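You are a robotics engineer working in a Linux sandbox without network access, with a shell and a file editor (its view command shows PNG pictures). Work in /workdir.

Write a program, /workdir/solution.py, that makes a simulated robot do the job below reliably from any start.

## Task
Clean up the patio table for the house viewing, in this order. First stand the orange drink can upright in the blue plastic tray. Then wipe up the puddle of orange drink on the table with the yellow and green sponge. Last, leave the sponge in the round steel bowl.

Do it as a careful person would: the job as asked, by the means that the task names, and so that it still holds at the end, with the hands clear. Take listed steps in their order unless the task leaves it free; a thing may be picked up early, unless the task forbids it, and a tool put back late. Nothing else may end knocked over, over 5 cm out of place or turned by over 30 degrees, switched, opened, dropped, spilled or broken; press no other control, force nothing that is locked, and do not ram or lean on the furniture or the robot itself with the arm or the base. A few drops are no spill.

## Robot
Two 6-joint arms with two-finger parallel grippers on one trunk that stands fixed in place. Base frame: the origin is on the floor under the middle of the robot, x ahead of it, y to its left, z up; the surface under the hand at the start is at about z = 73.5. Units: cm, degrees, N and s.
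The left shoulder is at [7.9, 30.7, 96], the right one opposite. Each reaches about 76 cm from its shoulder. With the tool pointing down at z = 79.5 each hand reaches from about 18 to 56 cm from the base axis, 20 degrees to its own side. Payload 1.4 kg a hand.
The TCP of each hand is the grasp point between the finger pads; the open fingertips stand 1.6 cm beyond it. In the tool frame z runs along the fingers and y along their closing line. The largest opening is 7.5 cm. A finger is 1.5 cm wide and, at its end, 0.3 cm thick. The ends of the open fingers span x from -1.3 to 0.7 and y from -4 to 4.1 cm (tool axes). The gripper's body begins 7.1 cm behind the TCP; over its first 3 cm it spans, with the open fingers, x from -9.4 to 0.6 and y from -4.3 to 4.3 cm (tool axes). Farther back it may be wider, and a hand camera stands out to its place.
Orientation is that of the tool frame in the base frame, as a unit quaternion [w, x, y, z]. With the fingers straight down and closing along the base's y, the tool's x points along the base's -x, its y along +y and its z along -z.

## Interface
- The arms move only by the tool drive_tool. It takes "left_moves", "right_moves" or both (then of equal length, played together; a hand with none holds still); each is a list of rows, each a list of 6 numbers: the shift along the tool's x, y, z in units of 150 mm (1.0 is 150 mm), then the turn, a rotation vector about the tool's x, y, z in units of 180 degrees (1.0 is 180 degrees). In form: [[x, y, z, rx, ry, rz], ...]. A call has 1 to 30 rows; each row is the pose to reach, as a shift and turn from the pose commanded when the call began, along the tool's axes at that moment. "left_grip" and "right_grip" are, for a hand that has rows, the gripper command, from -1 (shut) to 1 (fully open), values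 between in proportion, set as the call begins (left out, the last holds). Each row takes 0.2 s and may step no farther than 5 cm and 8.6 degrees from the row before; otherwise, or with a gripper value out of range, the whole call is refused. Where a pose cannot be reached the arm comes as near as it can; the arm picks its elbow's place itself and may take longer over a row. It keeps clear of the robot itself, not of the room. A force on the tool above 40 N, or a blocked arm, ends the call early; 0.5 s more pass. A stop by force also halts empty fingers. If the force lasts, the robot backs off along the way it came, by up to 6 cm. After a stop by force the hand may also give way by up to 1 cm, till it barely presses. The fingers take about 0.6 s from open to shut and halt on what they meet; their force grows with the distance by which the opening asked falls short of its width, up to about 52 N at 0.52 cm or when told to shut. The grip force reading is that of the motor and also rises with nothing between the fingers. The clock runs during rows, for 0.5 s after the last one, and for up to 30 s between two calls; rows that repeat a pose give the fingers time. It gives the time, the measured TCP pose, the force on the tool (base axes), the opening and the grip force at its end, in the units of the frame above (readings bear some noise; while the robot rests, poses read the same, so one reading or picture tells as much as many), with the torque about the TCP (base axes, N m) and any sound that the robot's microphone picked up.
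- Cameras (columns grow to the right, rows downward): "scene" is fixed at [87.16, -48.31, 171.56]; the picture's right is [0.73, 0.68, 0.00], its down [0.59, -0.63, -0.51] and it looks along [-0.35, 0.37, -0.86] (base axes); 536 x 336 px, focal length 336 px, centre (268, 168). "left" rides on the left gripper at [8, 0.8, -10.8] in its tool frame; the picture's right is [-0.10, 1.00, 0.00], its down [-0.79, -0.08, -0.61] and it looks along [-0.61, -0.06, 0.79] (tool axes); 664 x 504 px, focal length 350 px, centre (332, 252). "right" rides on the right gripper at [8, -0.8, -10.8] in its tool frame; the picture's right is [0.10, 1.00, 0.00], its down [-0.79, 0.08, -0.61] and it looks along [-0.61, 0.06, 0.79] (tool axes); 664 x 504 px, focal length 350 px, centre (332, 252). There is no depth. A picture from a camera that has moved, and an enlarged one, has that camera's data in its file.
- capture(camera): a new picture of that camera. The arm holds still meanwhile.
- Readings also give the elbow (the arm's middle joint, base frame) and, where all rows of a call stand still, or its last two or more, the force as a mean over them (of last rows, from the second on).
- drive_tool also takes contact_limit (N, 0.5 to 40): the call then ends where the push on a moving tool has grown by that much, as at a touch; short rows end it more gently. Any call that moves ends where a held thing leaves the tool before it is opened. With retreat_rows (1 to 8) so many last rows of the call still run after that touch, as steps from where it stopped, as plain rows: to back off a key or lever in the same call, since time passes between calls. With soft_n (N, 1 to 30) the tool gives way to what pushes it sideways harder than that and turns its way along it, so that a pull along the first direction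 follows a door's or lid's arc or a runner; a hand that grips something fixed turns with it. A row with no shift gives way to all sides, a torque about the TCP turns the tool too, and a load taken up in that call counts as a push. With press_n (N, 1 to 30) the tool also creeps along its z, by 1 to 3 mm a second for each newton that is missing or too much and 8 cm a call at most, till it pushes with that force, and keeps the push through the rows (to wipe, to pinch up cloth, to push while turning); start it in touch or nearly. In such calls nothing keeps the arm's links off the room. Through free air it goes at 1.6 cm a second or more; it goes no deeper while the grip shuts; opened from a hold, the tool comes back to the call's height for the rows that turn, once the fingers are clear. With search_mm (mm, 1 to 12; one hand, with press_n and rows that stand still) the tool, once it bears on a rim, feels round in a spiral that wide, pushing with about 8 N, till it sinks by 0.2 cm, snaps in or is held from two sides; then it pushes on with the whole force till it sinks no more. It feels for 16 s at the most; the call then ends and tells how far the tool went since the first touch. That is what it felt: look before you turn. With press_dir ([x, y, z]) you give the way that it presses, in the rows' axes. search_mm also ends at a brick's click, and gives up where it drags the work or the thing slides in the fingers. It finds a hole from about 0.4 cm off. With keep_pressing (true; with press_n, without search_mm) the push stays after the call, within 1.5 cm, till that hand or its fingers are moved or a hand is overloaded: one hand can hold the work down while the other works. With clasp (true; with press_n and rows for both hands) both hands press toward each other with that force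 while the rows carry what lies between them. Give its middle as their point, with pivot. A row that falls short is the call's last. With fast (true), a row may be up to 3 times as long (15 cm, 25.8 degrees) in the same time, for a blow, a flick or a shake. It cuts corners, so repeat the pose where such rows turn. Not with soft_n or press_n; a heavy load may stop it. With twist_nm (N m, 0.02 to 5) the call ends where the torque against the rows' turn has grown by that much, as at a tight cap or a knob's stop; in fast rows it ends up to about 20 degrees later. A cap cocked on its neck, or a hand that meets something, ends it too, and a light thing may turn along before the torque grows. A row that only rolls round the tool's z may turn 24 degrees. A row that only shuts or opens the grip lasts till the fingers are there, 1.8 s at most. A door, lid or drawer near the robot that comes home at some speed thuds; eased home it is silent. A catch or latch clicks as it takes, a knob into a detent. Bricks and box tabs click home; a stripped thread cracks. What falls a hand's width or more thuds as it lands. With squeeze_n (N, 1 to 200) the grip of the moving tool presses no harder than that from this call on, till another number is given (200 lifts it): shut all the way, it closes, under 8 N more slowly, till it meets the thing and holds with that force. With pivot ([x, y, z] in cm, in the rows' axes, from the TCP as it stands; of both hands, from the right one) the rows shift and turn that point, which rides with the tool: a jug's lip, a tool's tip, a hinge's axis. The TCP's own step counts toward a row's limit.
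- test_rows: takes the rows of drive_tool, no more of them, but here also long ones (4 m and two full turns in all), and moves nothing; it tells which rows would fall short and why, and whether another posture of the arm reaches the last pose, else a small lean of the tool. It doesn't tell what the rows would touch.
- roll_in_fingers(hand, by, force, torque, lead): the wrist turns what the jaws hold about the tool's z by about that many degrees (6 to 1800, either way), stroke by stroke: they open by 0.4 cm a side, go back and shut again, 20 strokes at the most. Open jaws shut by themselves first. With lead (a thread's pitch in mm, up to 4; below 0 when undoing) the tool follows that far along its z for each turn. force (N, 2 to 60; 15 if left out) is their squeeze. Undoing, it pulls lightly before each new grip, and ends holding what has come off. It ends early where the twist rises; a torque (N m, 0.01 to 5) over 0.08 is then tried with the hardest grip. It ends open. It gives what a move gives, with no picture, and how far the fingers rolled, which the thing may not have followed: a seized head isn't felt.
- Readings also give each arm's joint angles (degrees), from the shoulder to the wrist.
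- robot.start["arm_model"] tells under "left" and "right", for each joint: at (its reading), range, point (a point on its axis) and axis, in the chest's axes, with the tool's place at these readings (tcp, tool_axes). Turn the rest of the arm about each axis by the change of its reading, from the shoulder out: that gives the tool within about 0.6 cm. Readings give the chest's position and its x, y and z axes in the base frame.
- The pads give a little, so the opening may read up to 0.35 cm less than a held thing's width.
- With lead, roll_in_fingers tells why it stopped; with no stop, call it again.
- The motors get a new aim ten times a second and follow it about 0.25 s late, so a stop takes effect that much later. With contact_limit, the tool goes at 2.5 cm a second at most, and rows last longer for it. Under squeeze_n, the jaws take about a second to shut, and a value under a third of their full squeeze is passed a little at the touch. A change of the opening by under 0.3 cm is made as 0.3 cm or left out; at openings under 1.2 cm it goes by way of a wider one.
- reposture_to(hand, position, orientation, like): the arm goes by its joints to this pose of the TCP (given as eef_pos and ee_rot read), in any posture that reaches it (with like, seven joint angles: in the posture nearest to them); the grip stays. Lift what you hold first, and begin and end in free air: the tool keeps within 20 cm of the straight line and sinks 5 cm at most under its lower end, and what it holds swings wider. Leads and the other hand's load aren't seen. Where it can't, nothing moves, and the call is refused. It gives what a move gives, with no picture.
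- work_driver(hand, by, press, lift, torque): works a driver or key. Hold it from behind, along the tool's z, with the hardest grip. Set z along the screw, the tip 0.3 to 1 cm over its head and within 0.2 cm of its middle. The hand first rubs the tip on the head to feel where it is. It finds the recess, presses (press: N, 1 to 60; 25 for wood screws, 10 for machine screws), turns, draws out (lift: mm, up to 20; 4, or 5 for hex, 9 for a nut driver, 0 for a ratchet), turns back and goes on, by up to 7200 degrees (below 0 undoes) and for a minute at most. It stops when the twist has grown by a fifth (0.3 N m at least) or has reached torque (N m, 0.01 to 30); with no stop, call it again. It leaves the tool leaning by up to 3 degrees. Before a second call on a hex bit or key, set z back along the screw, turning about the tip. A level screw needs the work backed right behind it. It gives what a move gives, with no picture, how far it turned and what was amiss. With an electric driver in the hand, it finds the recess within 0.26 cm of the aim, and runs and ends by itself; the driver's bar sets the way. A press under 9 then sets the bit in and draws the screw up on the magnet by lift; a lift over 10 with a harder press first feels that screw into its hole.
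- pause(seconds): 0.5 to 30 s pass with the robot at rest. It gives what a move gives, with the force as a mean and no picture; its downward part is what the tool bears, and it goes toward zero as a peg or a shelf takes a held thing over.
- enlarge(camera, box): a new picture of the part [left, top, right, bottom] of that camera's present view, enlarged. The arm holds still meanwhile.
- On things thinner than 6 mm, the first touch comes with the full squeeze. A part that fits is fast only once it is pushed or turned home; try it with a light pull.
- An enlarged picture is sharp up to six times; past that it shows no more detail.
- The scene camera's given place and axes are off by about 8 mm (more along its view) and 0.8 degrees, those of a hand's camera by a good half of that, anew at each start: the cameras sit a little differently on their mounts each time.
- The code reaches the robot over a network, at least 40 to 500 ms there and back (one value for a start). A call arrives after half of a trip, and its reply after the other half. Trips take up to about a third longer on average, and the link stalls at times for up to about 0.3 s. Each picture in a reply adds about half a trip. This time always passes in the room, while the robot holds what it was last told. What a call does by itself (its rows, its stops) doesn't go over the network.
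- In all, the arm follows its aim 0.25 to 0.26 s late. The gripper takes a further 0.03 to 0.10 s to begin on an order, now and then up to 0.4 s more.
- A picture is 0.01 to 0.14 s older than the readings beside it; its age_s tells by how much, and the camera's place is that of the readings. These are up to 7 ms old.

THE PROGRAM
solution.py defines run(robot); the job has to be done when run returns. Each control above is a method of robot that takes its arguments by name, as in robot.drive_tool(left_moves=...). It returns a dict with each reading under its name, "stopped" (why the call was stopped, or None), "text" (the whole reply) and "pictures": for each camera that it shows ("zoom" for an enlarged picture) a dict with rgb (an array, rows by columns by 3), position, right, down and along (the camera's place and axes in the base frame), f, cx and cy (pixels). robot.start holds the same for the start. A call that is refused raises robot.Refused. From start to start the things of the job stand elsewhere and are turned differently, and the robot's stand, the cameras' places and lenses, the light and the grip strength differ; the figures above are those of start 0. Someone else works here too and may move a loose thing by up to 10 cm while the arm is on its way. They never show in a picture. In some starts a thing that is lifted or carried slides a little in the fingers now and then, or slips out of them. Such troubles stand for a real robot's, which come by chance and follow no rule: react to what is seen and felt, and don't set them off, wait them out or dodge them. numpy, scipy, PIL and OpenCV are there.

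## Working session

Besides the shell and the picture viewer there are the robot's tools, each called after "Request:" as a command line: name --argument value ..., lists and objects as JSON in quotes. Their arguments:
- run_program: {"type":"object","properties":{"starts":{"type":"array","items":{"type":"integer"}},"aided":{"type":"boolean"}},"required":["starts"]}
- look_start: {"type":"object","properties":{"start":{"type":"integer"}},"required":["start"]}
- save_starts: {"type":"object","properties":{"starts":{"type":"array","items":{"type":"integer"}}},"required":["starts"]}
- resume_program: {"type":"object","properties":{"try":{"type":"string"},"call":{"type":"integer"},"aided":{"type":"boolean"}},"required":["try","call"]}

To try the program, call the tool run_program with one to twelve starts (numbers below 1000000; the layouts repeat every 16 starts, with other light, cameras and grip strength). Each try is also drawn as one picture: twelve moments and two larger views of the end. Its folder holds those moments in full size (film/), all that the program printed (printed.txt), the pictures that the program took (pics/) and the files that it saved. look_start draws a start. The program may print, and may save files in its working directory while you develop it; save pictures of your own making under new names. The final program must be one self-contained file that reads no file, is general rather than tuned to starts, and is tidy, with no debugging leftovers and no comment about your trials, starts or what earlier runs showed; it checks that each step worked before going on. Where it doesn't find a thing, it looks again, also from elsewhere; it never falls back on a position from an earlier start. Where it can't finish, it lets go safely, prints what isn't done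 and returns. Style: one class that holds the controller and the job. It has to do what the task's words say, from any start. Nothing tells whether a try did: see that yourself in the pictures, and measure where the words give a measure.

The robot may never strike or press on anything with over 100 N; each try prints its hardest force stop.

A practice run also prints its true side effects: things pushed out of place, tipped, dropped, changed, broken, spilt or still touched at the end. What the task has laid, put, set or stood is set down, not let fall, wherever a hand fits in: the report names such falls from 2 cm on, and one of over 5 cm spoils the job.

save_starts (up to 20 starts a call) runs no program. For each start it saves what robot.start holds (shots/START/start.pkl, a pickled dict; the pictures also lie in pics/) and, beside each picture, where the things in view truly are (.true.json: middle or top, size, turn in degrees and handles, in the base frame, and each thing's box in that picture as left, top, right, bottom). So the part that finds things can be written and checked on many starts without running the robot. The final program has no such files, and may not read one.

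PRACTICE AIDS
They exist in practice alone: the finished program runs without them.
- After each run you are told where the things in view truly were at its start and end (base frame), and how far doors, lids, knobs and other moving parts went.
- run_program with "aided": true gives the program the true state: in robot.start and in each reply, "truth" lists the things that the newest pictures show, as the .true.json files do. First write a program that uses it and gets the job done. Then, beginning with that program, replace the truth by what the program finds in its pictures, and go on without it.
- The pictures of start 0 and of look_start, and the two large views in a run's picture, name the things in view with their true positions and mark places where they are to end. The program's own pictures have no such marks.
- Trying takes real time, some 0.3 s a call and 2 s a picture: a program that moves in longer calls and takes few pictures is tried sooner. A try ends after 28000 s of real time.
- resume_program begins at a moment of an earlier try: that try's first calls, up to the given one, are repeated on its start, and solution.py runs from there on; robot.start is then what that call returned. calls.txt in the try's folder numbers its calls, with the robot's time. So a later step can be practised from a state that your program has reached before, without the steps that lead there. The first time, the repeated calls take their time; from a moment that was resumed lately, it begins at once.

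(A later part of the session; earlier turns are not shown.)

```bash
cd /workdir; sed -n 1,330p src/head.py
```

```text
"""Clear the patio table: the can into the tray, the puddle wiped up, the sponge into the bowl.

Things are found by fitting their outlines to the pictures. One Kalman filter holds their places together with the
errors of the cameras and of the hands' pose readings, so the hands are steered by where they truly are.
Units are cm, degrees and N, in the base frame.
"""
import contextlib
import itertools
import math
from types import SimpleNamespace

import cv2
import numpy as np
from scipy.spatial import cKDTree
from scipy.spatial.transform import Rotation

TABLE = 73.5
UP = np.array([0.0, 0.0, 1.0])


# ---------------------------------------------------------------- geometry

def turn(degrees):
    return cv2.Rodrigues(np.radians(degrees).astype(float))[0]


def turn_between(first, second):
    """The rotation vector, in the first frame's axes, that leads from it to the second."""
    return np.degrees(Rotation.from_matrix(first.T @ second).as_rotvec())


def heading(degrees):
    return np.array([math.cos(math.radians(degrees)), math.sin(math.radians(degrees)), 0.0])


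def ramp(values, low, high):
    return np.clip((values - low) / (high - low), 0, 1)


def longest_run(flags):
    """The indices of the longest unbroken run of true flags."""
    runs = (list(group) for flag, group in itertools.groupby(range(len(flags)), flags.__getitem__) if flag)
    return max(runs, key=len, default=[])


def ring(radius, z, count=36):
    angle = np.linspace(0, 2 * np.pi, count, endpoint=False)
    return np.c_[radius * np.cos(angle), radius * np.sin(angle), np.full(count, z)]


def lathed(*profile):
    return np.vstack([ring(radius, z) for radius, z in profile])


def slab(length, width, corner, z):
    angle = np.radians([quarter + step for quarter in (0, 90, 180, 270) for step in (0.1, 22, 45, 68, 89.9)])
    rim = np.c_[np.cos(angle), np.sin(angle)]
    return np.c_[np.sign(rim) * [length / 2 - corner, width / 2 - corner] + corner * rim, np.full(len(angle), z)]


def placed(points, pose):
    """The points of a thing that stands on the table at pose (x, y, yaw), in the base frame."""
    return points @ np.array([heading(pose[2]), heading(pose[2] + 90), UP]) + [pose[0], pose[1], TABLE]


def change_of(kind, earlier, later):
    """The shift and the turn between two poses of a thing. A turn that doesn't show doesn't count."""
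    return np.r_[(later - earlier)[:2], 0 if kind in ("can", "bowl") else (later[2] - earlier[2] + 90) % 180 - 90]


def hull_of(points):
    return points[cv2.convexHull(points.astype(np.float32), returnPoints=False)[:, 0]]


def area(polygon):
    return cv2.contourArea(polygon.astype(np.float32))


def outside(hull, points):
    """How far points lie outside a convex polygon; negative inside."""
    edge = np.roll(hull, -1, 0) - hull
    normal = np.c_[edge[:, 1], -edge[:, 0]] / (np.hypot(*edge.T)[:, None] + 1e-9)
    return (points @ normal.T - (normal * hull).sum(1)).max(-1)


# Each thing's convex body and, for the round ones, the ring that shows as an inner edge.
SHAPES = {
    "tray": [np.vstack([slab(22, 16, 2, 5.5), slab(22, 16, 2, 5.2), slab(18.8, 12.8, 1.5, 0.2)])],
    "sponge": [np.vstack([slab(9.1, 6.1, 0.7, 3.15), slab(9.1, 6.1, 0.7, 0.1)])],
    "can": [lathed((3.3, 1.0), (3.3, 9.9), (2.7, 11.45)), lathed((2.7, 11.45), (2.7, 11.2))],
    "bowl": [lathed((9.5, 0.1), (9.0, 2.0), (7.8, 5.5)), lathed((7.6, 5.5))],
}
SHAPES["tipped sponge"] = [np.vstack([slab(9.1, 3.15, 0.5, 6.1), slab(9.1, 3.15, 0.5, 0.1)])]
SHAPES["fallen can"] = [lathed((2.55, -5.75), (3.3, -4.3), (3.3, 4.3), (2.55, 5.75))[:, ::-1] + 3.3 * UP]
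POSTURES = {"tray": ["tray"], "sponge": ["sponge", "tipped sponge"], "can": ["can", "fallen can"], "bowl": ["bowl"]}
TRAY_FLOOR, BOWL_FLOOR, CAN_WEIGHT = 0.4, 0.7, 3.5


# ---------------------------------------------------------------- the arms

HANDS, OTHER = ("left", "right"), {"left": "right", "right": "left"}
BASES = {"left": np.array([6.0, 30.0, 96.0]), "right": np.array([6.0, -30.0, 96.0])}
UPPER_ARM, FOREARM, ELBOW_STEP, WRIST_LINK = 26.4, 24.5, 6.0, 7.4
HAND_ROOT = np.array([-4.4, 0.0, -16.63])
JOINT_LIMITS = np.array([[-100, -80, 30, -87.5, -87, -117], [100, 100, 172, 87.5, 87, 117]])
JOINT_RESERVE = np.array([5, 5, 10, 3, 10, 10])
STIFFNESS = np.array([80, 80, 80, 10.5, 10.5, 10.5])  # N m per radian
FRICTION = np.array([0.15, 0.7, 0.8, 0.55, 0.2, 0.15])  # degrees by which a moving joint trails its command
FINGER = np.array([[0.7, 5.16, -2.73], [0.7, 4.7, -1.61], [0.7, 4.46, -0.97], [0.7, 4.32, -0.26], [0.7, 3.98, 1.72],
                   [0.59, 3.75, 1.85], [-0.54, 3.75, 1.66], [-1.12, 3.75, 1.26], [-2.35, 3.75, -0.45]])
# Balls (x, y, z, radius) in tool axes: the fingers, then the gripper's body and the camera on its stalk.
FINGER_BALLS = np.array([[x, side * y, z, radius] for side in (-1, 1) for x, y, z, radius in (
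    (-0.2, 3.9, 1.0, 0.7), (-0.8, 4.1, -1.8, 1.2), (-1.5, 4.5, -5.0, 1.9))])
BODY_BALLS = np.array([[-2, 3.2, -8.5, 2.8], [-2, -3.2, -8.5, 2.8], [-7, 3.2, -8.5, 2.8], [-7, -3.2, -8.5, 2.8],
                       [-4.4, 0, -14, 4.0], [4.5, 0, -11.5, 1.5], [8, 0, -10.8, 2.0]])
NO_BALLS = np.zeros((0, 4))


def tool_axes(yaw, pitch, roll=0.0):
    """The tool pointing down, tipped outward by pitch toward yaw, then rolled about its fingers."""
    return turn([0, 0, yaw]) @ turn([0, 180 - pitch, 0]) @ turn([0, 0, roll])


def bearing(hand, point):
    return math.degrees(math.atan2(point[1] - BASES[hand][1], point[0] - BASES[hand][0]))


def joints(hand, tcp, rot):
    """The six joint angles for a tool pose; beyond its reach the arm is stretched straight."""
    root = tcp + rot @ HAND_ROOT
    swing = bearing(hand, root)
    out, side, root = heading(swing), heading(swing + 90), root - BASES[hand]
    pitch = math.atan2(rot[:, 2] @ out, -rot[2, 2])
    across, up = root @ out - WRIST_LINK * math.sin(pitch) - 2, root[2] + WRIST_LINK * math.cos(pitch)
    lower = math.hypot(FOREARM, ELBOW_STEP)
    bend = math.acos(min(1, (across ** 2 + up ** 2 - UPPER_ARM ** 2 - lower ** 2) / (2 * UPPER_ARM * lower)))
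    shoulder = math.atan2(across, up) - math.atan2(lower * math.sin(bend), UPPER_ARM + lower * math.cos(bend))
    elbow = bend + math.atan2(ELBOW_STEP, FOREARM)
    back = -math.cos(pitch) * out - math.sin(pitch) * UP
    roll = math.atan2(-back @ rot[:, 1], back @ rot[:, 0])
    sway = math.asin(rot[:, 2] @ side)
    return np.r_[swing, np.degrees([shoulder, elbow, math.pi - pitch - shoulder - elbow, sway, roll])]


def arm_pose(hand, angles):
    """The TCP, the tool's axes, and the places of shoulder, elbow, wrist and hand root for six joint angles."""
    out, side = heading(angles[0]), heading(angles[0] + 90)

    def leaning(degrees):
        return math.sin(math.radians(degrees)) * out + math.cos(math.radians(degrees)) * UP

    upper, lower, link = np.cumsum(angles[1:4])
    shoulder = BASES[hand] + 2 * out
    elbow = shoulder + UPPER_ARM * leaning(upper)
    wrist = elbow + FOREARM * leaning(lower) + ELBOW_STEP * leaning(lower - 90)
    root = wrist + WRIST_LINK * leaning(link)
    rot = np.c_[leaning(link + 90), side, leaning(link)] @ turn([-angles[4], 0, 0]) @ turn([0, 0, angles[5]])
    return root - rot @ HAND_ROOT, rot, np.array([shoulder, elbow, wrist, root])


def skeleton(hand, angles):
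    """Points along an arm, from its shoulder to its fingers and its camera."""
    tcp, rot, places = arm_pose(hand, angles)
    corners = np.vstack([places, tcp + np.array([[-6, 0, -8.5], [0, 0, 0], [7, 0, -11]]) @ rot.T])
    return np.linspace(corners[:-1], corners[1:], 4).reshape(-1, 3)


def arms_apart(hand, postures, other_postures):
    """Whether an arm in any of its postures keeps well clear of the other arm in any of its own."""
    mine = np.vstack([skeleton(hand, angles) for angles in postures])
    return all(cKDTree(mine).query(skeleton(OTHER[hand], angles))[0].min() > 19 for angles in other_postures)


def flex(hand, angles, force):
    """How far each soft joint has to be commanded beyond its place for the TCP to exert a force."""
    if not np.any(force):
        return 0
    tcp = arm_pose(hand, angles)[0]
    levers = np.array([arm_pose(hand, angles + step)[0] - tcp for step in np.eye(6)]) / math.radians(1) / 100
    return np.degrees(levers @ force / STIFFNESS)


def mileage(poses):
    """The way gone at each of a run of poses; a turn counts as a shift of 1 cm for each 2.2 degrees."""
    steps = [max(np.linalg.norm(b[0] - a[0]), np.linalg.norm(turn_between(a[1], b[1])) / 2.2) for a, b in zip(poses, poses[1:])]
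    return np.r_[0, np.cumsum(steps)]


def eased(distance, degrees, pace):
    """Fractions of a move, one a row, that start and end gently."""
    count = math.ceil(1.4 * max(distance / pace, degrees / (2.2 * pace), 0.01))
    even = np.arange(1, count + 1) / count
    return 0.3 * even + 0.7 * (1 - np.cos(np.pi * even)) / 2


# ---------------------------------------------------------------- pictures

# The filter's state: (x, y, yaw) of each thing, then for each camera its turn, shift, zoom (%) and barrel (%), and the
# errors of the six joints that carry it.
SLOTS = {name: np.arange(start, start + size) for name, start, size in (
    ("tray", 0, 3), ("sponge", 3, 3), ("can", 6, 3), ("bowl", 9, 3), ("scene", 12, 8), ("left", 20, 14), ("right", 34, 14))}
SLOTS.update({kind: SLOTS[thing] for thing, kinds in POSTURES.items() for kind in kinds})
FIRST_SPREAD = np.array([15, 15, 40] * 4 + [0.6] * 3 + [0.7] * 3 + [1.5, 4]
                        + [0.5, 0.5, 0.5, 0.1, 0.1, 0.25, 2, 4, 0.8, 1.3, 1.5, 3, 2.3, 3.5] * 2)
JOINT_DRIFT = np.array([0.25, 0.5, 0.6, 0.9, 0.6, 0.6])  # by how much the joints' errors change with the posture


def make_view(picture, camera):
    smooth = cv2.GaussianBlur(np.asarray(picture["rgb"], np.float32) / 255, (0, 0), 0.7)
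    hsv = cv2.cvtColor(smooth, cv2.COLOR_RGB2HSV)
    hue, sat, val = hsv.transpose(2, 0, 1)
    orange = ramp(hue, 12, 18) * ramp(hue - 14 * ramp(val, 0.96, 0.99), 52, 44) * (val > 0.12)  # glare turns it yellow
    u, _, vt = np.linalg.svd(np.array([picture["right"], picture["down"], picture["along"]], float))
    origin = np.array(picture["position"], float)
    return SimpleNamespace(
        camera=camera, hsv=hsv, log=np.log(smooth + 0.04), orange=orange * ramp(sat, 0.3, 0.6), paint=orange * ramp(sat, 0.52, 0.7),
        hidden=np.zeros(hue.shape, np.uint8), origin=origin, axes=u @ vt, pivot=origin, frame=np.eye(3), f=picture["f"],
        barrel=0.0, centre=np.array([picture["cx"], picture["cy"]]))


def corrected(view, state):
    """The view as it truly is. A hand's camera keeps its own fingers in place whatever its turn and zoom."""
    error, pivot, frame = state[SLOTS[view.camera]], view.pivot, view.frame
    if view.camera in BASES:
        pivot, frame, _ = arm_pose(view.camera, view.angles + error[8:])
    rot = frame @ turn(error[:3]) @ view.frame.T
    arm = view.origin - view.pivot
    arm = arm + error[6] / 100 * (arm @ view.axes[2]) * view.axes[2]
    return SimpleNamespace(**{**vars(view), "axes": view.axes @ rot.T, "f": view.f * (1 + error[6] / 100),
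                              "origin": pivot + rot @ arm + frame @ error[3:6], "barrel": error[7] / 100})


def project(view, points):
    local = (points - view.origin) @ view.axes.T
    flat = local[..., :2] / np.maximum(local[..., 2:], 1.0)
    return view.centre + view.f * flat * (1 - view.barrel * np.minimum(flat[..., :1] ** 2 + flat[..., 1:] ** 2, 1.5))


def on_plane(view, pixels, z):
    flat = (pixels - view.centre) / view.f
    rays = np.c_[flat * (1 + view.barrel * (flat ** 2).sum(1, keepdims=True)), np.ones(len(pixels))] @ view.axes
    return view.origin + rays * ((z - view.origin[2]) / np.minimum(rays[:, 2:], -1e-3))


def sample(image, pixels):
    column = np.clip(pixels[..., 0], 0, image.shape[1] - 1).astype(int)
    row = np.clip(pixels[..., 1], 0, image.shape[0] - 1).astype(int)
    return image[row, column]


def colours(view, pixels):
    return cv2.remap(view.log, (pixels - 0.5).astype(np.float32), None, cv2.INTER_LINEAR)


def visible(view, pixels):
    return (pixels > 0).all(-1) & (pixels < view.hidden.shape[::-1]).all(-1) & (sample(view.hidden, pixels) == 0)


def in_range(view, points):
    """Points before the robot that the view sees closely or steeply enough to measure."""
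    away = np.linalg.norm((points - view.origin)[..., :2], axis=-1)
    steep = view.origin[2] - TABLE > (0.2 if view.camera == "scene" else 0.4) * away
    return (steep | (away < 32)) & (points[..., 0] > 15) & (points[..., 0] < 105) & (abs(points[..., 1]) < 70)


def stencil(view, pixels, margin=0):
    image = np.zeros_like(view.hidden)
    hull = np.clip(hull_of(pixels), -9999, 9999).astype(np.int32)
    cv2.fillPoly(image, [hull], 1)
    if margin:
        cv2.polylines(image, [hull], True, 1, 2 * margin)
    return image


def mount_offset(view):
    """The shift of a hand's camera, in tool axes, that brings the open fingers' outline onto its picture."""
    camera = SimpleNamespace(**{**vars(view), "origin": view.frame.T @ (view.origin - view.pivot), "axes": view.axes @ view.frame})
    points, normals = [], []
    for side in (-1, 1):
        line = FINGER * [1, side, 1]
        for a, b in zip(line, line[1:]):
            du, dv = project(camera, b) - project(camera, a)
            length = math.hypot(du, dv)
            count = int(length / 4) + 2
            points += [a + (b - a) * (i + 0.5) / count for i in range(count)]
            normals += [(-side * dv / length, side * du / length)] * count
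    grey = cv2.GaussianBlur(view.log.mean(2), (0, 0), 0.7)
    slope = np.dstack([cv2.Sobel(grey, -1, 1, 0), cv2.Sobel(grey, -1, 0, 1)]) / 8
    slope /= np.linalg.norm(slope, axis=2, keepdims=True) + 0.03
    best = np.zeros(3)
    for across, ahead, counts in ((1.5, 2.0, (43, 17)), (0.1, 0.3, (9, 9))):
        lateral, depth = np.linspace(-across, across, counts[0]), np.linspace(-ahead, ahead, counts[1])
        shifts = best + np.stack(np.meshgrid(lateral, lateral, depth), -1).reshape(-1, 3) @ camera.axes
        best = shifts[(sample(slope, project(camera, np.array(points) - shifts[:, None])) * normals).sum((1, 2)).argmax()]
    return best


def gripper_parts(width):
    """Convex pieces of the gripper as its own camera sees it, in tool axes."""
    parts = [np.array([[x, y, z] for y in (-6.2, 6.2) for x, z in ((0.7, -6), (0.7, -9), (-9, -6))])]
    root = np.vstack([FINGER[[0, 2, 8]], [[0.7, 6.2, -4.7], [0.7, 6.2, -6.6], [-7, 3.75, -6.6]]])
    for side in (-1, 1):
        parts += [(part + [0, (width - 7.5) / 2, 0]) * [1, side, 1] for part in (FINGER[2:], root)]
    return parts


def outline_of(view, kind, part, state):
    return hull_of(project(corrected(view, state), placed(SHAPES[kind][part], state[SLOTS[kind]])))


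def misfit(view, kind, part, points, state):
    """Distances of edge points from the outline of a thing's part, in units of their expected scatter."""
    scatter = math.hypot(0.7, 0.08 * view.f / np.linalg.norm(view.origin - placed(4 * UP, state[SLOTS[kind]])))
    return outside(outline_of(view, kind, part, state), points) / scatter


def adjust(mean, cov, view, edges, start=None, softnesses=(20, 10, 5, 3, 2, 1.5, 1.5)):
    """Iterated, outlier-tolerant Kalman update from the edges (kind, part, points) found in one view."""
    prior, state = np.linalg.inv(cov), np.array(mean if start is None else start)
    for softness in softnesses:
        info, slope = prior.copy(), prior @ (state - mean)
        for kind, part, points in edges:
            error = misfit(view, kind, part, points, state)
            jacobian = np.zeros((len(error), len(state)))
            for index in (*SLOTS[kind], *SLOTS[view.camera]):
                nudged = state.copy()
                nudged[index] += 0.02
                jacobian[:, index] = (misfit(view, kind, part, points, nudged) - error) / 0.02
            weight = min(0.25, 10 / len(error)) / (1 + (error / softness) ** 2)
            info += jacobian.T @ (jacobian * weight[:, None])
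```

```bash
cd /workdir; sed -n 331,642p src/head.py
```

```text
            slope += jacobian.T @ (weight * error)
        state -= np.linalg.solve(info, slope)
    return state, np.linalg.inv(info)


def loosened(mean, cov, kind, pose):
    """The estimate with all knowledge of one thing or camera dropped, starting afresh from pose."""
    mean, cov, slot = mean.copy(), cov.copy(), SLOTS[kind]
    mean[slot], cov[slot], cov[:, slot] = pose, 0, 0
    cov[slot, slot] = FIRST_SPREAD[slot] ** 2
    return mean, cov


def colour_masks(view, kind):
    """Where the picture has a thing's colours, by several measures of how strong they have to be."""
    hue, sat, val = view.hsv.transpose(2, 0, 1)
    if kind == "tray":
        masks = [(hue > 212) & (hue < 250) & (sat > least) for least in (0.35, 0.5)]
    elif kind in POSTURES["sponge"]:
        masks = [(hue > 43) & (hue < 170) & (sat > np.where(hue > 92, green, yellow))
                 for green, yellow in ((0.22, 0.39), (0.29, 0.46), (0.29, 0.53), (0.13, 0.46))]
    else:
        masks = [view.orange > 0.5, view.paint > 0.5]
    return [cv2.morphologyEx((mask & (val > 0.1)) * (1 - view.hidden), cv2.MORPH_CLOSE, np.ones((3, 3))) for mask in masks]


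def whole_borders(view, mask):
    """The borders of a mask's blobs. Blobs that only a finger or an arm parts count as one."""
    covered, borders = cv2.dilate(view.hidden, np.ones((5, 5))), []
    for contour in cv2.findContours(mask, cv2.RETR_EXTERNAL, cv2.CHAIN_APPROX_NONE)[0]:
        if area(contour) < 40:
            continue
        border = contour[:, 0] + 0.5
        for index, other in enumerate(borders if sample(covered, border).any() else []):
            both = np.vstack([border, other])
            if area(hull_of(both)) < 4 * (area(contour) + area(hull_of(other))):
                if (mask | covered)[stencil(view, both) > 0].mean() > 0.9:
                    border = np.vstack([border, borders.pop(index)])
                    break
        borders.append(border)
    return borders


def blobs(view, kind):
    """The blobs of a thing's colour, each as its convex outline and the points of its own border on that outline."""
    blind = cv2.dilate(view.hidden, np.ones((5, 5)))
    blind[:3] = blind[-3:] = blind[:, :3] = blind[:, -3:] = 1
    for mask in colour_masks(view, kind):
        for border in whole_borders(view, mask):
            border += 0.3 * np.sign(border - border.mean(0))
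            hull = hull_of(border)
            points = border[(outside(hull, border) > -1.5) & (sample(blind, border) == 0)]
            if len(points) >= 15:
                yield hull, points[::max(1, len(points) // 50)]


def blob_sightings(view, kind, mean, cov, region):
    """Fits of an oblong thing to the blobs of its colour, as (match, state, spread, edges)."""
    seen, body = corrected(view, mean), SHAPES[kind][0]
    for hull, points in blobs(view, kind):
        middle = on_plane(seen, hull.mean(0)[None], TABLE + body[:, 2].mean())[0]
        size = area(hull) / (area(hull_of(project(seen, placed(body, middle)))) + 1)
        if not (in_range(seen, middle) and region(middle) and 0.2 < size < 3):
            continue
        edges, flat = [(kind, 0, points)], on_plane(seen, hull, TABLE + body[:, 2].max())[:, :2].astype(np.float32)
        starts = [[*middle[:2], yaw] for yaw in cv2.minAreaRect(flat)[2] + np.arange(0, 180, 45)]
        if outside(outline_of(view, kind, 0, mean), hull.mean(0)) < 0:
            starts.append(mean[SLOTS[kind]])
        for start in starts:
            state, spread = adjust(*loosened(mean, cov, kind, start), view, edges)
            expected, covered = (stencil(view, shape) > view.hidden for shape in (outline_of(view, kind, 0, state), hull))
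            yield (expected & covered).sum() / max(1, (expected | covered).sum()) - 0.1, state, spread, edges


def likeness(view, kind, feet, axis=UP):
    """How well the picture shows the can or the bowl with its foot on each of these points; about 1 for a match."""
    above = (view.origin - feet) @ axis
    toward = view.origin - feet - above[:, None] * axis
    toward /= np.linalg.norm(toward, axis=1, keepdims=True) + 1e-6

    def spots(radius, angles, heights):
        angle, z = (grid.ravel()[:, None] for grid in np.meshgrid(np.radians(angles), heights))
        around = np.cos(angle) * toward[:, None] + np.sin(angle) * np.cross(axis, toward)[:, None]
        return project(view, feet[:, None] + radius * around + z * axis)

    def mean(values, pixels, unseen):
        return np.where(visible(view, pixels), values, unseen).mean(1)

    def contrast(inner, outer):
        step = np.linalg.norm(sample(view.log, inner) - sample(view.log, outer), axis=2)
        return mean(ramp(step, 0.08, 0.45), outer, 0.35)

    def orange(pixels, unseen):
        return mean(sample(view.orange, pixels), pixels, unseen)

    def blueness(pixels):
        return sample(view.log[..., 2], pixels) - sample(view.log[..., 1], pixels)

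    def paint(pixels):
        return sample(view.paint, pixels) * visible(view, pixels)

    sides, heights = (-90, 90), np.linspace(1.5, 9.5, 7)
    if kind == "fallen can":  # whatever its label shows, it has a band of paint round each end
        front = np.linspace(-70, 70, 9)
        bands = np.hstack([spots(3.2, front, [1.3]), spots(3.2, front, [10.2])])
        table = np.median(sample(view.log, spots(5, sides, heights)), axis=1, keepdims=True)
        skin = spots(3.3, front, heights)
        body = mean(ramp(np.linalg.norm(sample(view.log, skin) - table, axis=2), 0.2, 0.7), skin, 0.3)
        ends = sum(np.minimum(paint(spots(2.6, front, [z])), paint(spots(3.4, front, [z]))).mean(1) for z in (-0.1, 11.6))
        flanks = spots(4, sides, heights)
        outline = contrast(spots(2.9, sides, heights), spots(3.8, sides, heights))
        return (0.15 * orange(bands, 0.3) + 0.4 * paint(bands).mean(1) + 0.3 * body + 0.45 * outline
                - 0.3 * (ends + orange(flanks, 0) + paint(flanks).mean(1)))
    if kind == "can":
        shoulder = orange(spots(3.1, np.linspace(-75, 75, 11), [10.35]), 0.3)
        body = orange(spots(3.3, np.linspace(-70, 70, 7), [1.3, 3, 5, 7]), 0.2)
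        flanks = orange(spots(4.1, sides, np.linspace(1.5, 11.5, 6)), 0)
        lid = orange(spots(1.6, np.arange(0, 360, 45), [11.7]), 0) * (above > 14)
        outline = contrast(spots(2.9, sides, heights), spots(3.9, sides, heights))
        spill = paint(spots(3.7, np.linspace(-70, 70, 7), [0.3, -1.0])).mean(1)
        beside = [spots(3.6 + np.linalg.norm(view.origin - feet[0]) / view.f, [side], [10.1, 10.5]) for side in sides]
        wider = np.maximum(*(orange(pixels, 0) + paint(pixels).mean(1) for pixels in beside))
        return 0.5 * shoulder + 0.2 * body + 0.45 * outline - 0.5 * (flanks + lid + spill) - 0.25 * wider
    circle, front = np.arange(0, 360, 15), np.linspace(-90, 90, 11)
    inside = np.hstack([spots(3, circle[::4], [5.5]), spots(6, circle[::2], [5.5]), spots(8.6, front, [3.5])])
    around = np.hstack([spots(11, front, [0]), spots(9.8, front + 180, [5.5])])
    steel = mean(ramp(blueness(inside) - np.percentile(blueness(around), 35, axis=1)[:, None], 0, 0.1), inside, 0.3)
    bare = mean(ramp(np.median(blueness(inside), axis=1)[:, None] - blueness(around), 0, 0.1), around, 0.3)
    coloured = mean(ramp(sample(view.hsv[..., 1], inside), 0.28, 0.4), inside, 0.05)
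    return 0.35 * steel + 0.35 * bare + 0.45 * contrast(spots(6.9, circle, [5.5]), spots(8.5, circle, [5.5])) - coloured


def along(outline):
    """Evenly spaced points of a convex outline, and their normals."""
    closed = np.vstack([outline, outline[:1]])
    length = np.r_[0, np.cumsum(np.hypot(*np.diff(closed, axis=0).T))]
    marks = np.linspace(0, length[-1], 60, endpoint=False)
    points = np.c_[np.interp(marks, length, closed[:, 0]), np.interp(marks, length, closed[:, 1])]
    normal = (np.roll(points, -1, 0) - np.roll(points, 1, 0))[:, ::-1] * [1, -1]
    return points[:, None], (normal / (np.linalg.norm(normal, axis=1, keepdims=True) + 1e-9))[:, None]


def snapped(view, outline, reach, outermost):
    """The strongest colour edges within reach pixels of an outline. An outermost edge has no can's paint beyond it."""
    points, normal = along(outline)
    steps = np.arange(-reach, reach + 0.01, 0.5)
    lines = points + steps[:, None] * normal
    strength = np.linalg.norm(colours(view, lines + normal) - colours(view, lines - normal), axis=2)
    if outermost:
        strength *= 1 - 0.9 * np.max([sample(view.paint, lines + step * normal) for step in (2.5, 2.5 + reach / 2)], axis=0)
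    pick = np.arange(len(lines)), (strength / (strength + 0.25) * (1 - 0.3 * (steps / reach) ** 2)).argmax(1)
    return lines[pick][visible(view, lines).all(1) & (strength[pick] > 0.07)]


def crispness(view, outline, reach):
    """The share of an outline along which the picture has an edge that runs the same way."""
    points, normal = along(outline)
    lines = points + np.linspace(-reach, reach, 5)[:, None] * normal
    across, lengthwise = (np.linalg.norm(colours(view, lines + step) - colours(view, lines - step), axis=2).mean(1)
                          for step in (normal, normal[..., ::-1] * [1, -1]))
    return np.where(visible(view, points[:, 0]), ramp(across / (lengthwise + 0.015), 1.2, 3), 0.4).mean()


def standing_guesses(view, kind, mean, cov, region):
    """States to fit the standing can or the bowl from: near its last place, and where the picture looks most like it."""
    seen, slot = corrected(view, mean), SLOTS[kind]
    feet = np.stack(np.meshgrid(np.arange(15, 105.0), np.arange(-70, 70.0), TABLE), -1).reshape(-1, 3)
    feet = feet[region(feet) & in_range(seen, feet) & visible(seen, project(seen, feet + 6 * UP))]
    if not len(feet):
        return
    feet = np.vstack([feet + lift * UP for lift in ([0] if view.camera == "scene" else [-1.6, -0.8, 0, 0.8, 1.6])])
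    scores, last, seeds = likeness(seen, kind, feet), placed(np.zeros(3), mean[slot]), []
    if np.linalg.norm(feet - last, axis=1).min() < 2:
        seeds.append((last, 2.0))
        for hull, points in blobs(view, kind) if kind == "can" else ():
            outline = outline_of(view, kind, 0, mean)
            if outside(outline, hull.mean(0)) < 0 and 0.4 < area(hull) / area(outline) < 2:
                yield adjust(*loosened(mean, cov, kind, mean[slot]), view, [(kind, 0, points)])[0]
    floor = max(0.45, scores.max() - 0.2)
    while len(seeds) < 5 and scores.max() > floor:
        seeds.append((feet[scores.argmax()], 0.75))
        scores[np.linalg.norm(feet - seeds[-1][0], axis=1) < 3] = 0
    cube = np.stack(np.meshgrid(*[np.linspace(-1, 1, 9)] * 3), -1).reshape(-1, 3)
    for foot, size in seeds:
        for near in (size * cube, size / 4 * cube):
            foot = foot + near[(likeness(seen, kind, foot + near) - 0.02 * np.linalg.norm(near, axis=1)).argmax()]
        state = mean.copy()
        state[slot[:2]] = foot[:2]
        state[SLOTS[view.camera][3:6]] -= (foot[2] - TABLE) * view.frame[2]
        yield state


def fallen_guesses(view, kind, mean, cov, region):
    """States to fit the fallen can from: where the picture looks most like it, with one end on something orange."""
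    seen, slot = corrected(view, mean), SLOTS[kind]
    ends = np.stack(np.meshgrid(np.arange(15, 105.0), np.arange(-70, 70.0), TABLE + 3.3), -1).reshape(-1, 3)
    pixels = project(seen, ends + 3 * (seen.origin - ends) / np.linalg.norm(seen.origin - ends, axis=1, keepdims=True))
    ends = ends[region(ends) & in_range(seen, ends) & (sample(view.paint, pixels) * visible(seen, pixels) > 0.2)]

    def best_of(middles, yaws):
        scores = np.array([likeness(seen, kind, middles - 5.75 * heading(yaw), heading(yaw)) for yaw in yaws])
        row, column = np.unravel_index((scores - 0.05 * abs(middles[:, 2] - TABLE - 3.3)).argmax(), scores.shape)
        return scores[row, column], yaws[row], middles[column]

    seeds = sorted((best_of(ends - 4.5 * heading(yaw), [yaw]) for yaw in range(0, 360, 12) if len(ends)), key=lambda fit: -fit[0])
    if seeds:
        seeds.insert(0, (1, mean[slot][2], placed(3.3 * UP, mean[slot])))
    cube = np.stack(np.meshgrid(*[np.linspace(-1, 1, 5)] * 3), -1).reshape(-1, 3)
    for _ in range(6):
        if not seeds or seeds[0][0] < 0.45:
            return
        _, yaw, middle = seeds[0]
        seeds = [seed for seed in seeds if np.linalg.norm(seed[2] - middle) > 3 or abs(heading(seed[1]) @ heading(yaw)) < 0.85]
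        for size in (1.2, 0.5):
            score, yaw, middle = best_of(middle + size * cube, yaw + size * np.arange(-8, 9, 4))
        view.notes.append(f"dense {score:.2f} 0 {middle.round(1)} {yaw:.0f} sc0")  # DEBUG
        for shift in (-0.9, 0, 0.9) if score > 0.65 else ():
            state = mean.copy()
            state[slot] = *(middle + shift * heading(yaw))[:2], yaw
            state[SLOTS[view.camera][3:6]] -= (middle[2] - TABLE - 3.3) * view.frame[2]
            yield state


def lid_vote(view, pose):
    """A vector toward the fallen can's lid, longer for a nearer view. Paint covers its neck, but not its foot: the nearer end tells."""
    middle = placed(3.3 * UP, pose)
    eye = view.origin - middle
    end = heading(pose[2]) * np.sign(eye @ heading(pose[2]))
    toward = eye - (eye @ end) * end
    around = np.array([turn(angle * end) @ toward for angle in range(-70, 71, 10)]) / np.linalg.norm(toward)
    pixels = project(view, middle + 5.05 * end + 2.9 * around)
    return end * ((sample(view.orange, pixels) - 0.35) * visible(view, pixels)).mean() / max(25, np.linalg.norm(eye)) ** 2


def round_sightings(view, kind, mean, cov, region):
    """Fits of the can or the bowl to the edges in the picture, as (match, state, spread, edges)."""
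    slot, fallen, painted = SLOTS[kind], kind == "fallen can", kind in POSTURES["can"]

    def foot_and_axis(pose):
        return (placed(np.array([-5.75, 0, 3.3]), pose), heading(pose[2])) if fallen else (placed(np.zeros(3), pose), UP)

    for state in (fallen_guesses if fallen else standing_guesses)(view, kind, mean, cov, region):
        prior, (foot, axis) = loosened(mean, cov, kind, state[slot]), foot_and_axis(state[slot])
        eye = corrected(view, state).origin - foot
        scale, parts = view.f / np.linalg.norm(eye - 5 * axis), range(1 if fallen or painted and eye @ axis < 13 else 2)
        for reach in (0.7, 0.5, 0.3, 0.3):
            found = [snapped(view, outline_of(view, kind, part, state), max(2, round(reach * scale)), painted and not part)
                     for part in parts]
            edges = [(kind, part, found[part]) for part in parts if len(found[part]) >= 8]
            state, spread = adjust(*prior, view, edges, state, (4, 1.5))
        if edges:
            foot, axis = foot_and_axis(state[slot])
            alike = likeness(corrected(view, state), kind, foot[None], axis)[0]
            crisp = np.mean([crispness(view, outline_of(view, kind, part, state), 1 + 0.1 * scale) for part in parts])
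            rim, normal = along(outline_of(view, kind, 0, state))
            beyond = rim + (2 + scale * np.array([[0.2], [0.6]])) * normal
            leak = (sample(view.paint, beyond) * visible(view, beyond)).max(1).mean() * painted
            yield 0.5 * alike + 0.6 * crisp - 0.6 * leak, state, spread, edges


def sighting(view, kind, mean, cov, last_kind):
    """The best convincing match for a thing in one posture, or None. It takes more to believe in a change."""
    slot, camera, best = SLOTS[kind], SLOTS[view.camera], None

    def region(points):
        return np.linalg.norm(points[..., :2] - mean[slot][:2], axis=-1) < (17 if last_kind else np.inf)

    fits = round_sightings if kind in ("bowl", *POSTURES["can"]) else blob_sightings
    for match, state, spread, edges in fits(view, kind, mean, cov, region):
        agree = (abs(np.concatenate([misfit(view, *edge, state) for edge in edges])) < 1.5).mean()
        strain = (state - mean)[camera] @ np.linalg.solve(cov[np.ix_(camera, camera)], (state - mean)[camera])
        outline = outline_of(view, kind, 0, state)
        shown = (stencil(view, outline) > view.hidden).sum() / (area(outline) + 1)
        change = change_of(kind, mean[slot], state[slot])
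        slack = 0.3 + 0.01 * np.linalg.norm(view.origin - placed(UP, state[slot]))
        doubt = (cov + spread)[np.ix_(slot, slot)] + np.diag([slack, slack, 4]) ** 2
        moved = kind != last_kind or change @ np.linalg.solve(doubt, change) > 10
        score = match + 0.4 * agree - 0.01 * strain - 0.15 * moved - 0.05 * (kind != last_kind and kind not in POSTURES)
        view.notes.append(f"{kind.replace(' ', '_')} m{match:.2f} a{agree:.2f} st{strain:.1f} sh{shown:.2f} mv{int(moved)} sc{score:.2f} {state[slot].round(1)}")  # DEBUG
        if score > 0.88 and shown > (0.6 if moved else 0.25) and (best is None or score > best.score):
            best = SimpleNamespace(kind=kind, score=score, state=state, edges=edges, moved=moved, yaw=state[slot][2] - change[2])
    return best


def slippage(first, second, body, down):
    """The drop and the tilt of a held can that best match its label in two views from its hand. Body and down are in tool axes."""
    foot, shoulder, neck = body.reshape(3, -1, 3)
    facing = ((shoulder.mean(0) - shoulder) @ ((first.origin - first.pivot) @ first.frame)).argsort()[:9]
    skin = np.vstack([np.linspace(foot, shoulder, 45, endpoint=False), np.linspace(shoulder, neck, 9)])[:, facing]

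    def pattern(view, points):
        pixels = project(view, view.pivot + points @ view.frame.T)
        shown = visible(view, pixels)[..., None]
        return np.diff(sample(cv2.GaussianBlur(view.log, (0, 0), 3), pixels), axis=1) * (shown[:, 1:] & shown[:, :-1])

    guesses = list(itertools.product(np.arange(0, 4.5, 0.1), (0, 4, -4, 8, -8, 12, -12)))
    after = pattern(second, np.array([(skin + drop * down) @ turn([0, tilt, 0]) for drop, tilt in guesses]))
    return guesses[((pattern(first, skin[None]) * after).sum((1, 2, 3)) / np.sqrt((after ** 2).sum((1, 2, 3)) + 1e-9)).argmax()]


def wet_patches(view, middle, reach):
    """The orange patches on a square of the table, each as an array of points, and the share of it in sight."""
    cells = np.stack(np.meshgrid(*(centre + np.arange(-reach, reach, 0.25) for centre in middle[:2]), TABLE), -1)[:, :, 0]
    pixels = project(view, cells)
    shown = visible(view, pixels) & in_range(view, cells)
    if shown.sum() < 500:
        return [], cells[shown]
    colour = colours(view, pixels)
    red, green, blue = np.moveaxis(colour - np.median(colour[shown], axis=0), 2, 0)
    wet = shown & (red - green > 0.1) & (green - blue > 0.03) & (red > 0.1) & (sample(view.hsv[..., 0], pixels) > 17)
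    count, labels, stats, _ = cv2.connectedComponentsWithStats(cv2.morphologyEx(wet.astype(np.uint8), cv2.MORPH_OPEN, np.ones((2, 2))))
    return [cells[labels == label] for label in range(1, count) if stats[label, cv2.CC_STAT_AREA] >= 5], cells[shown]
```

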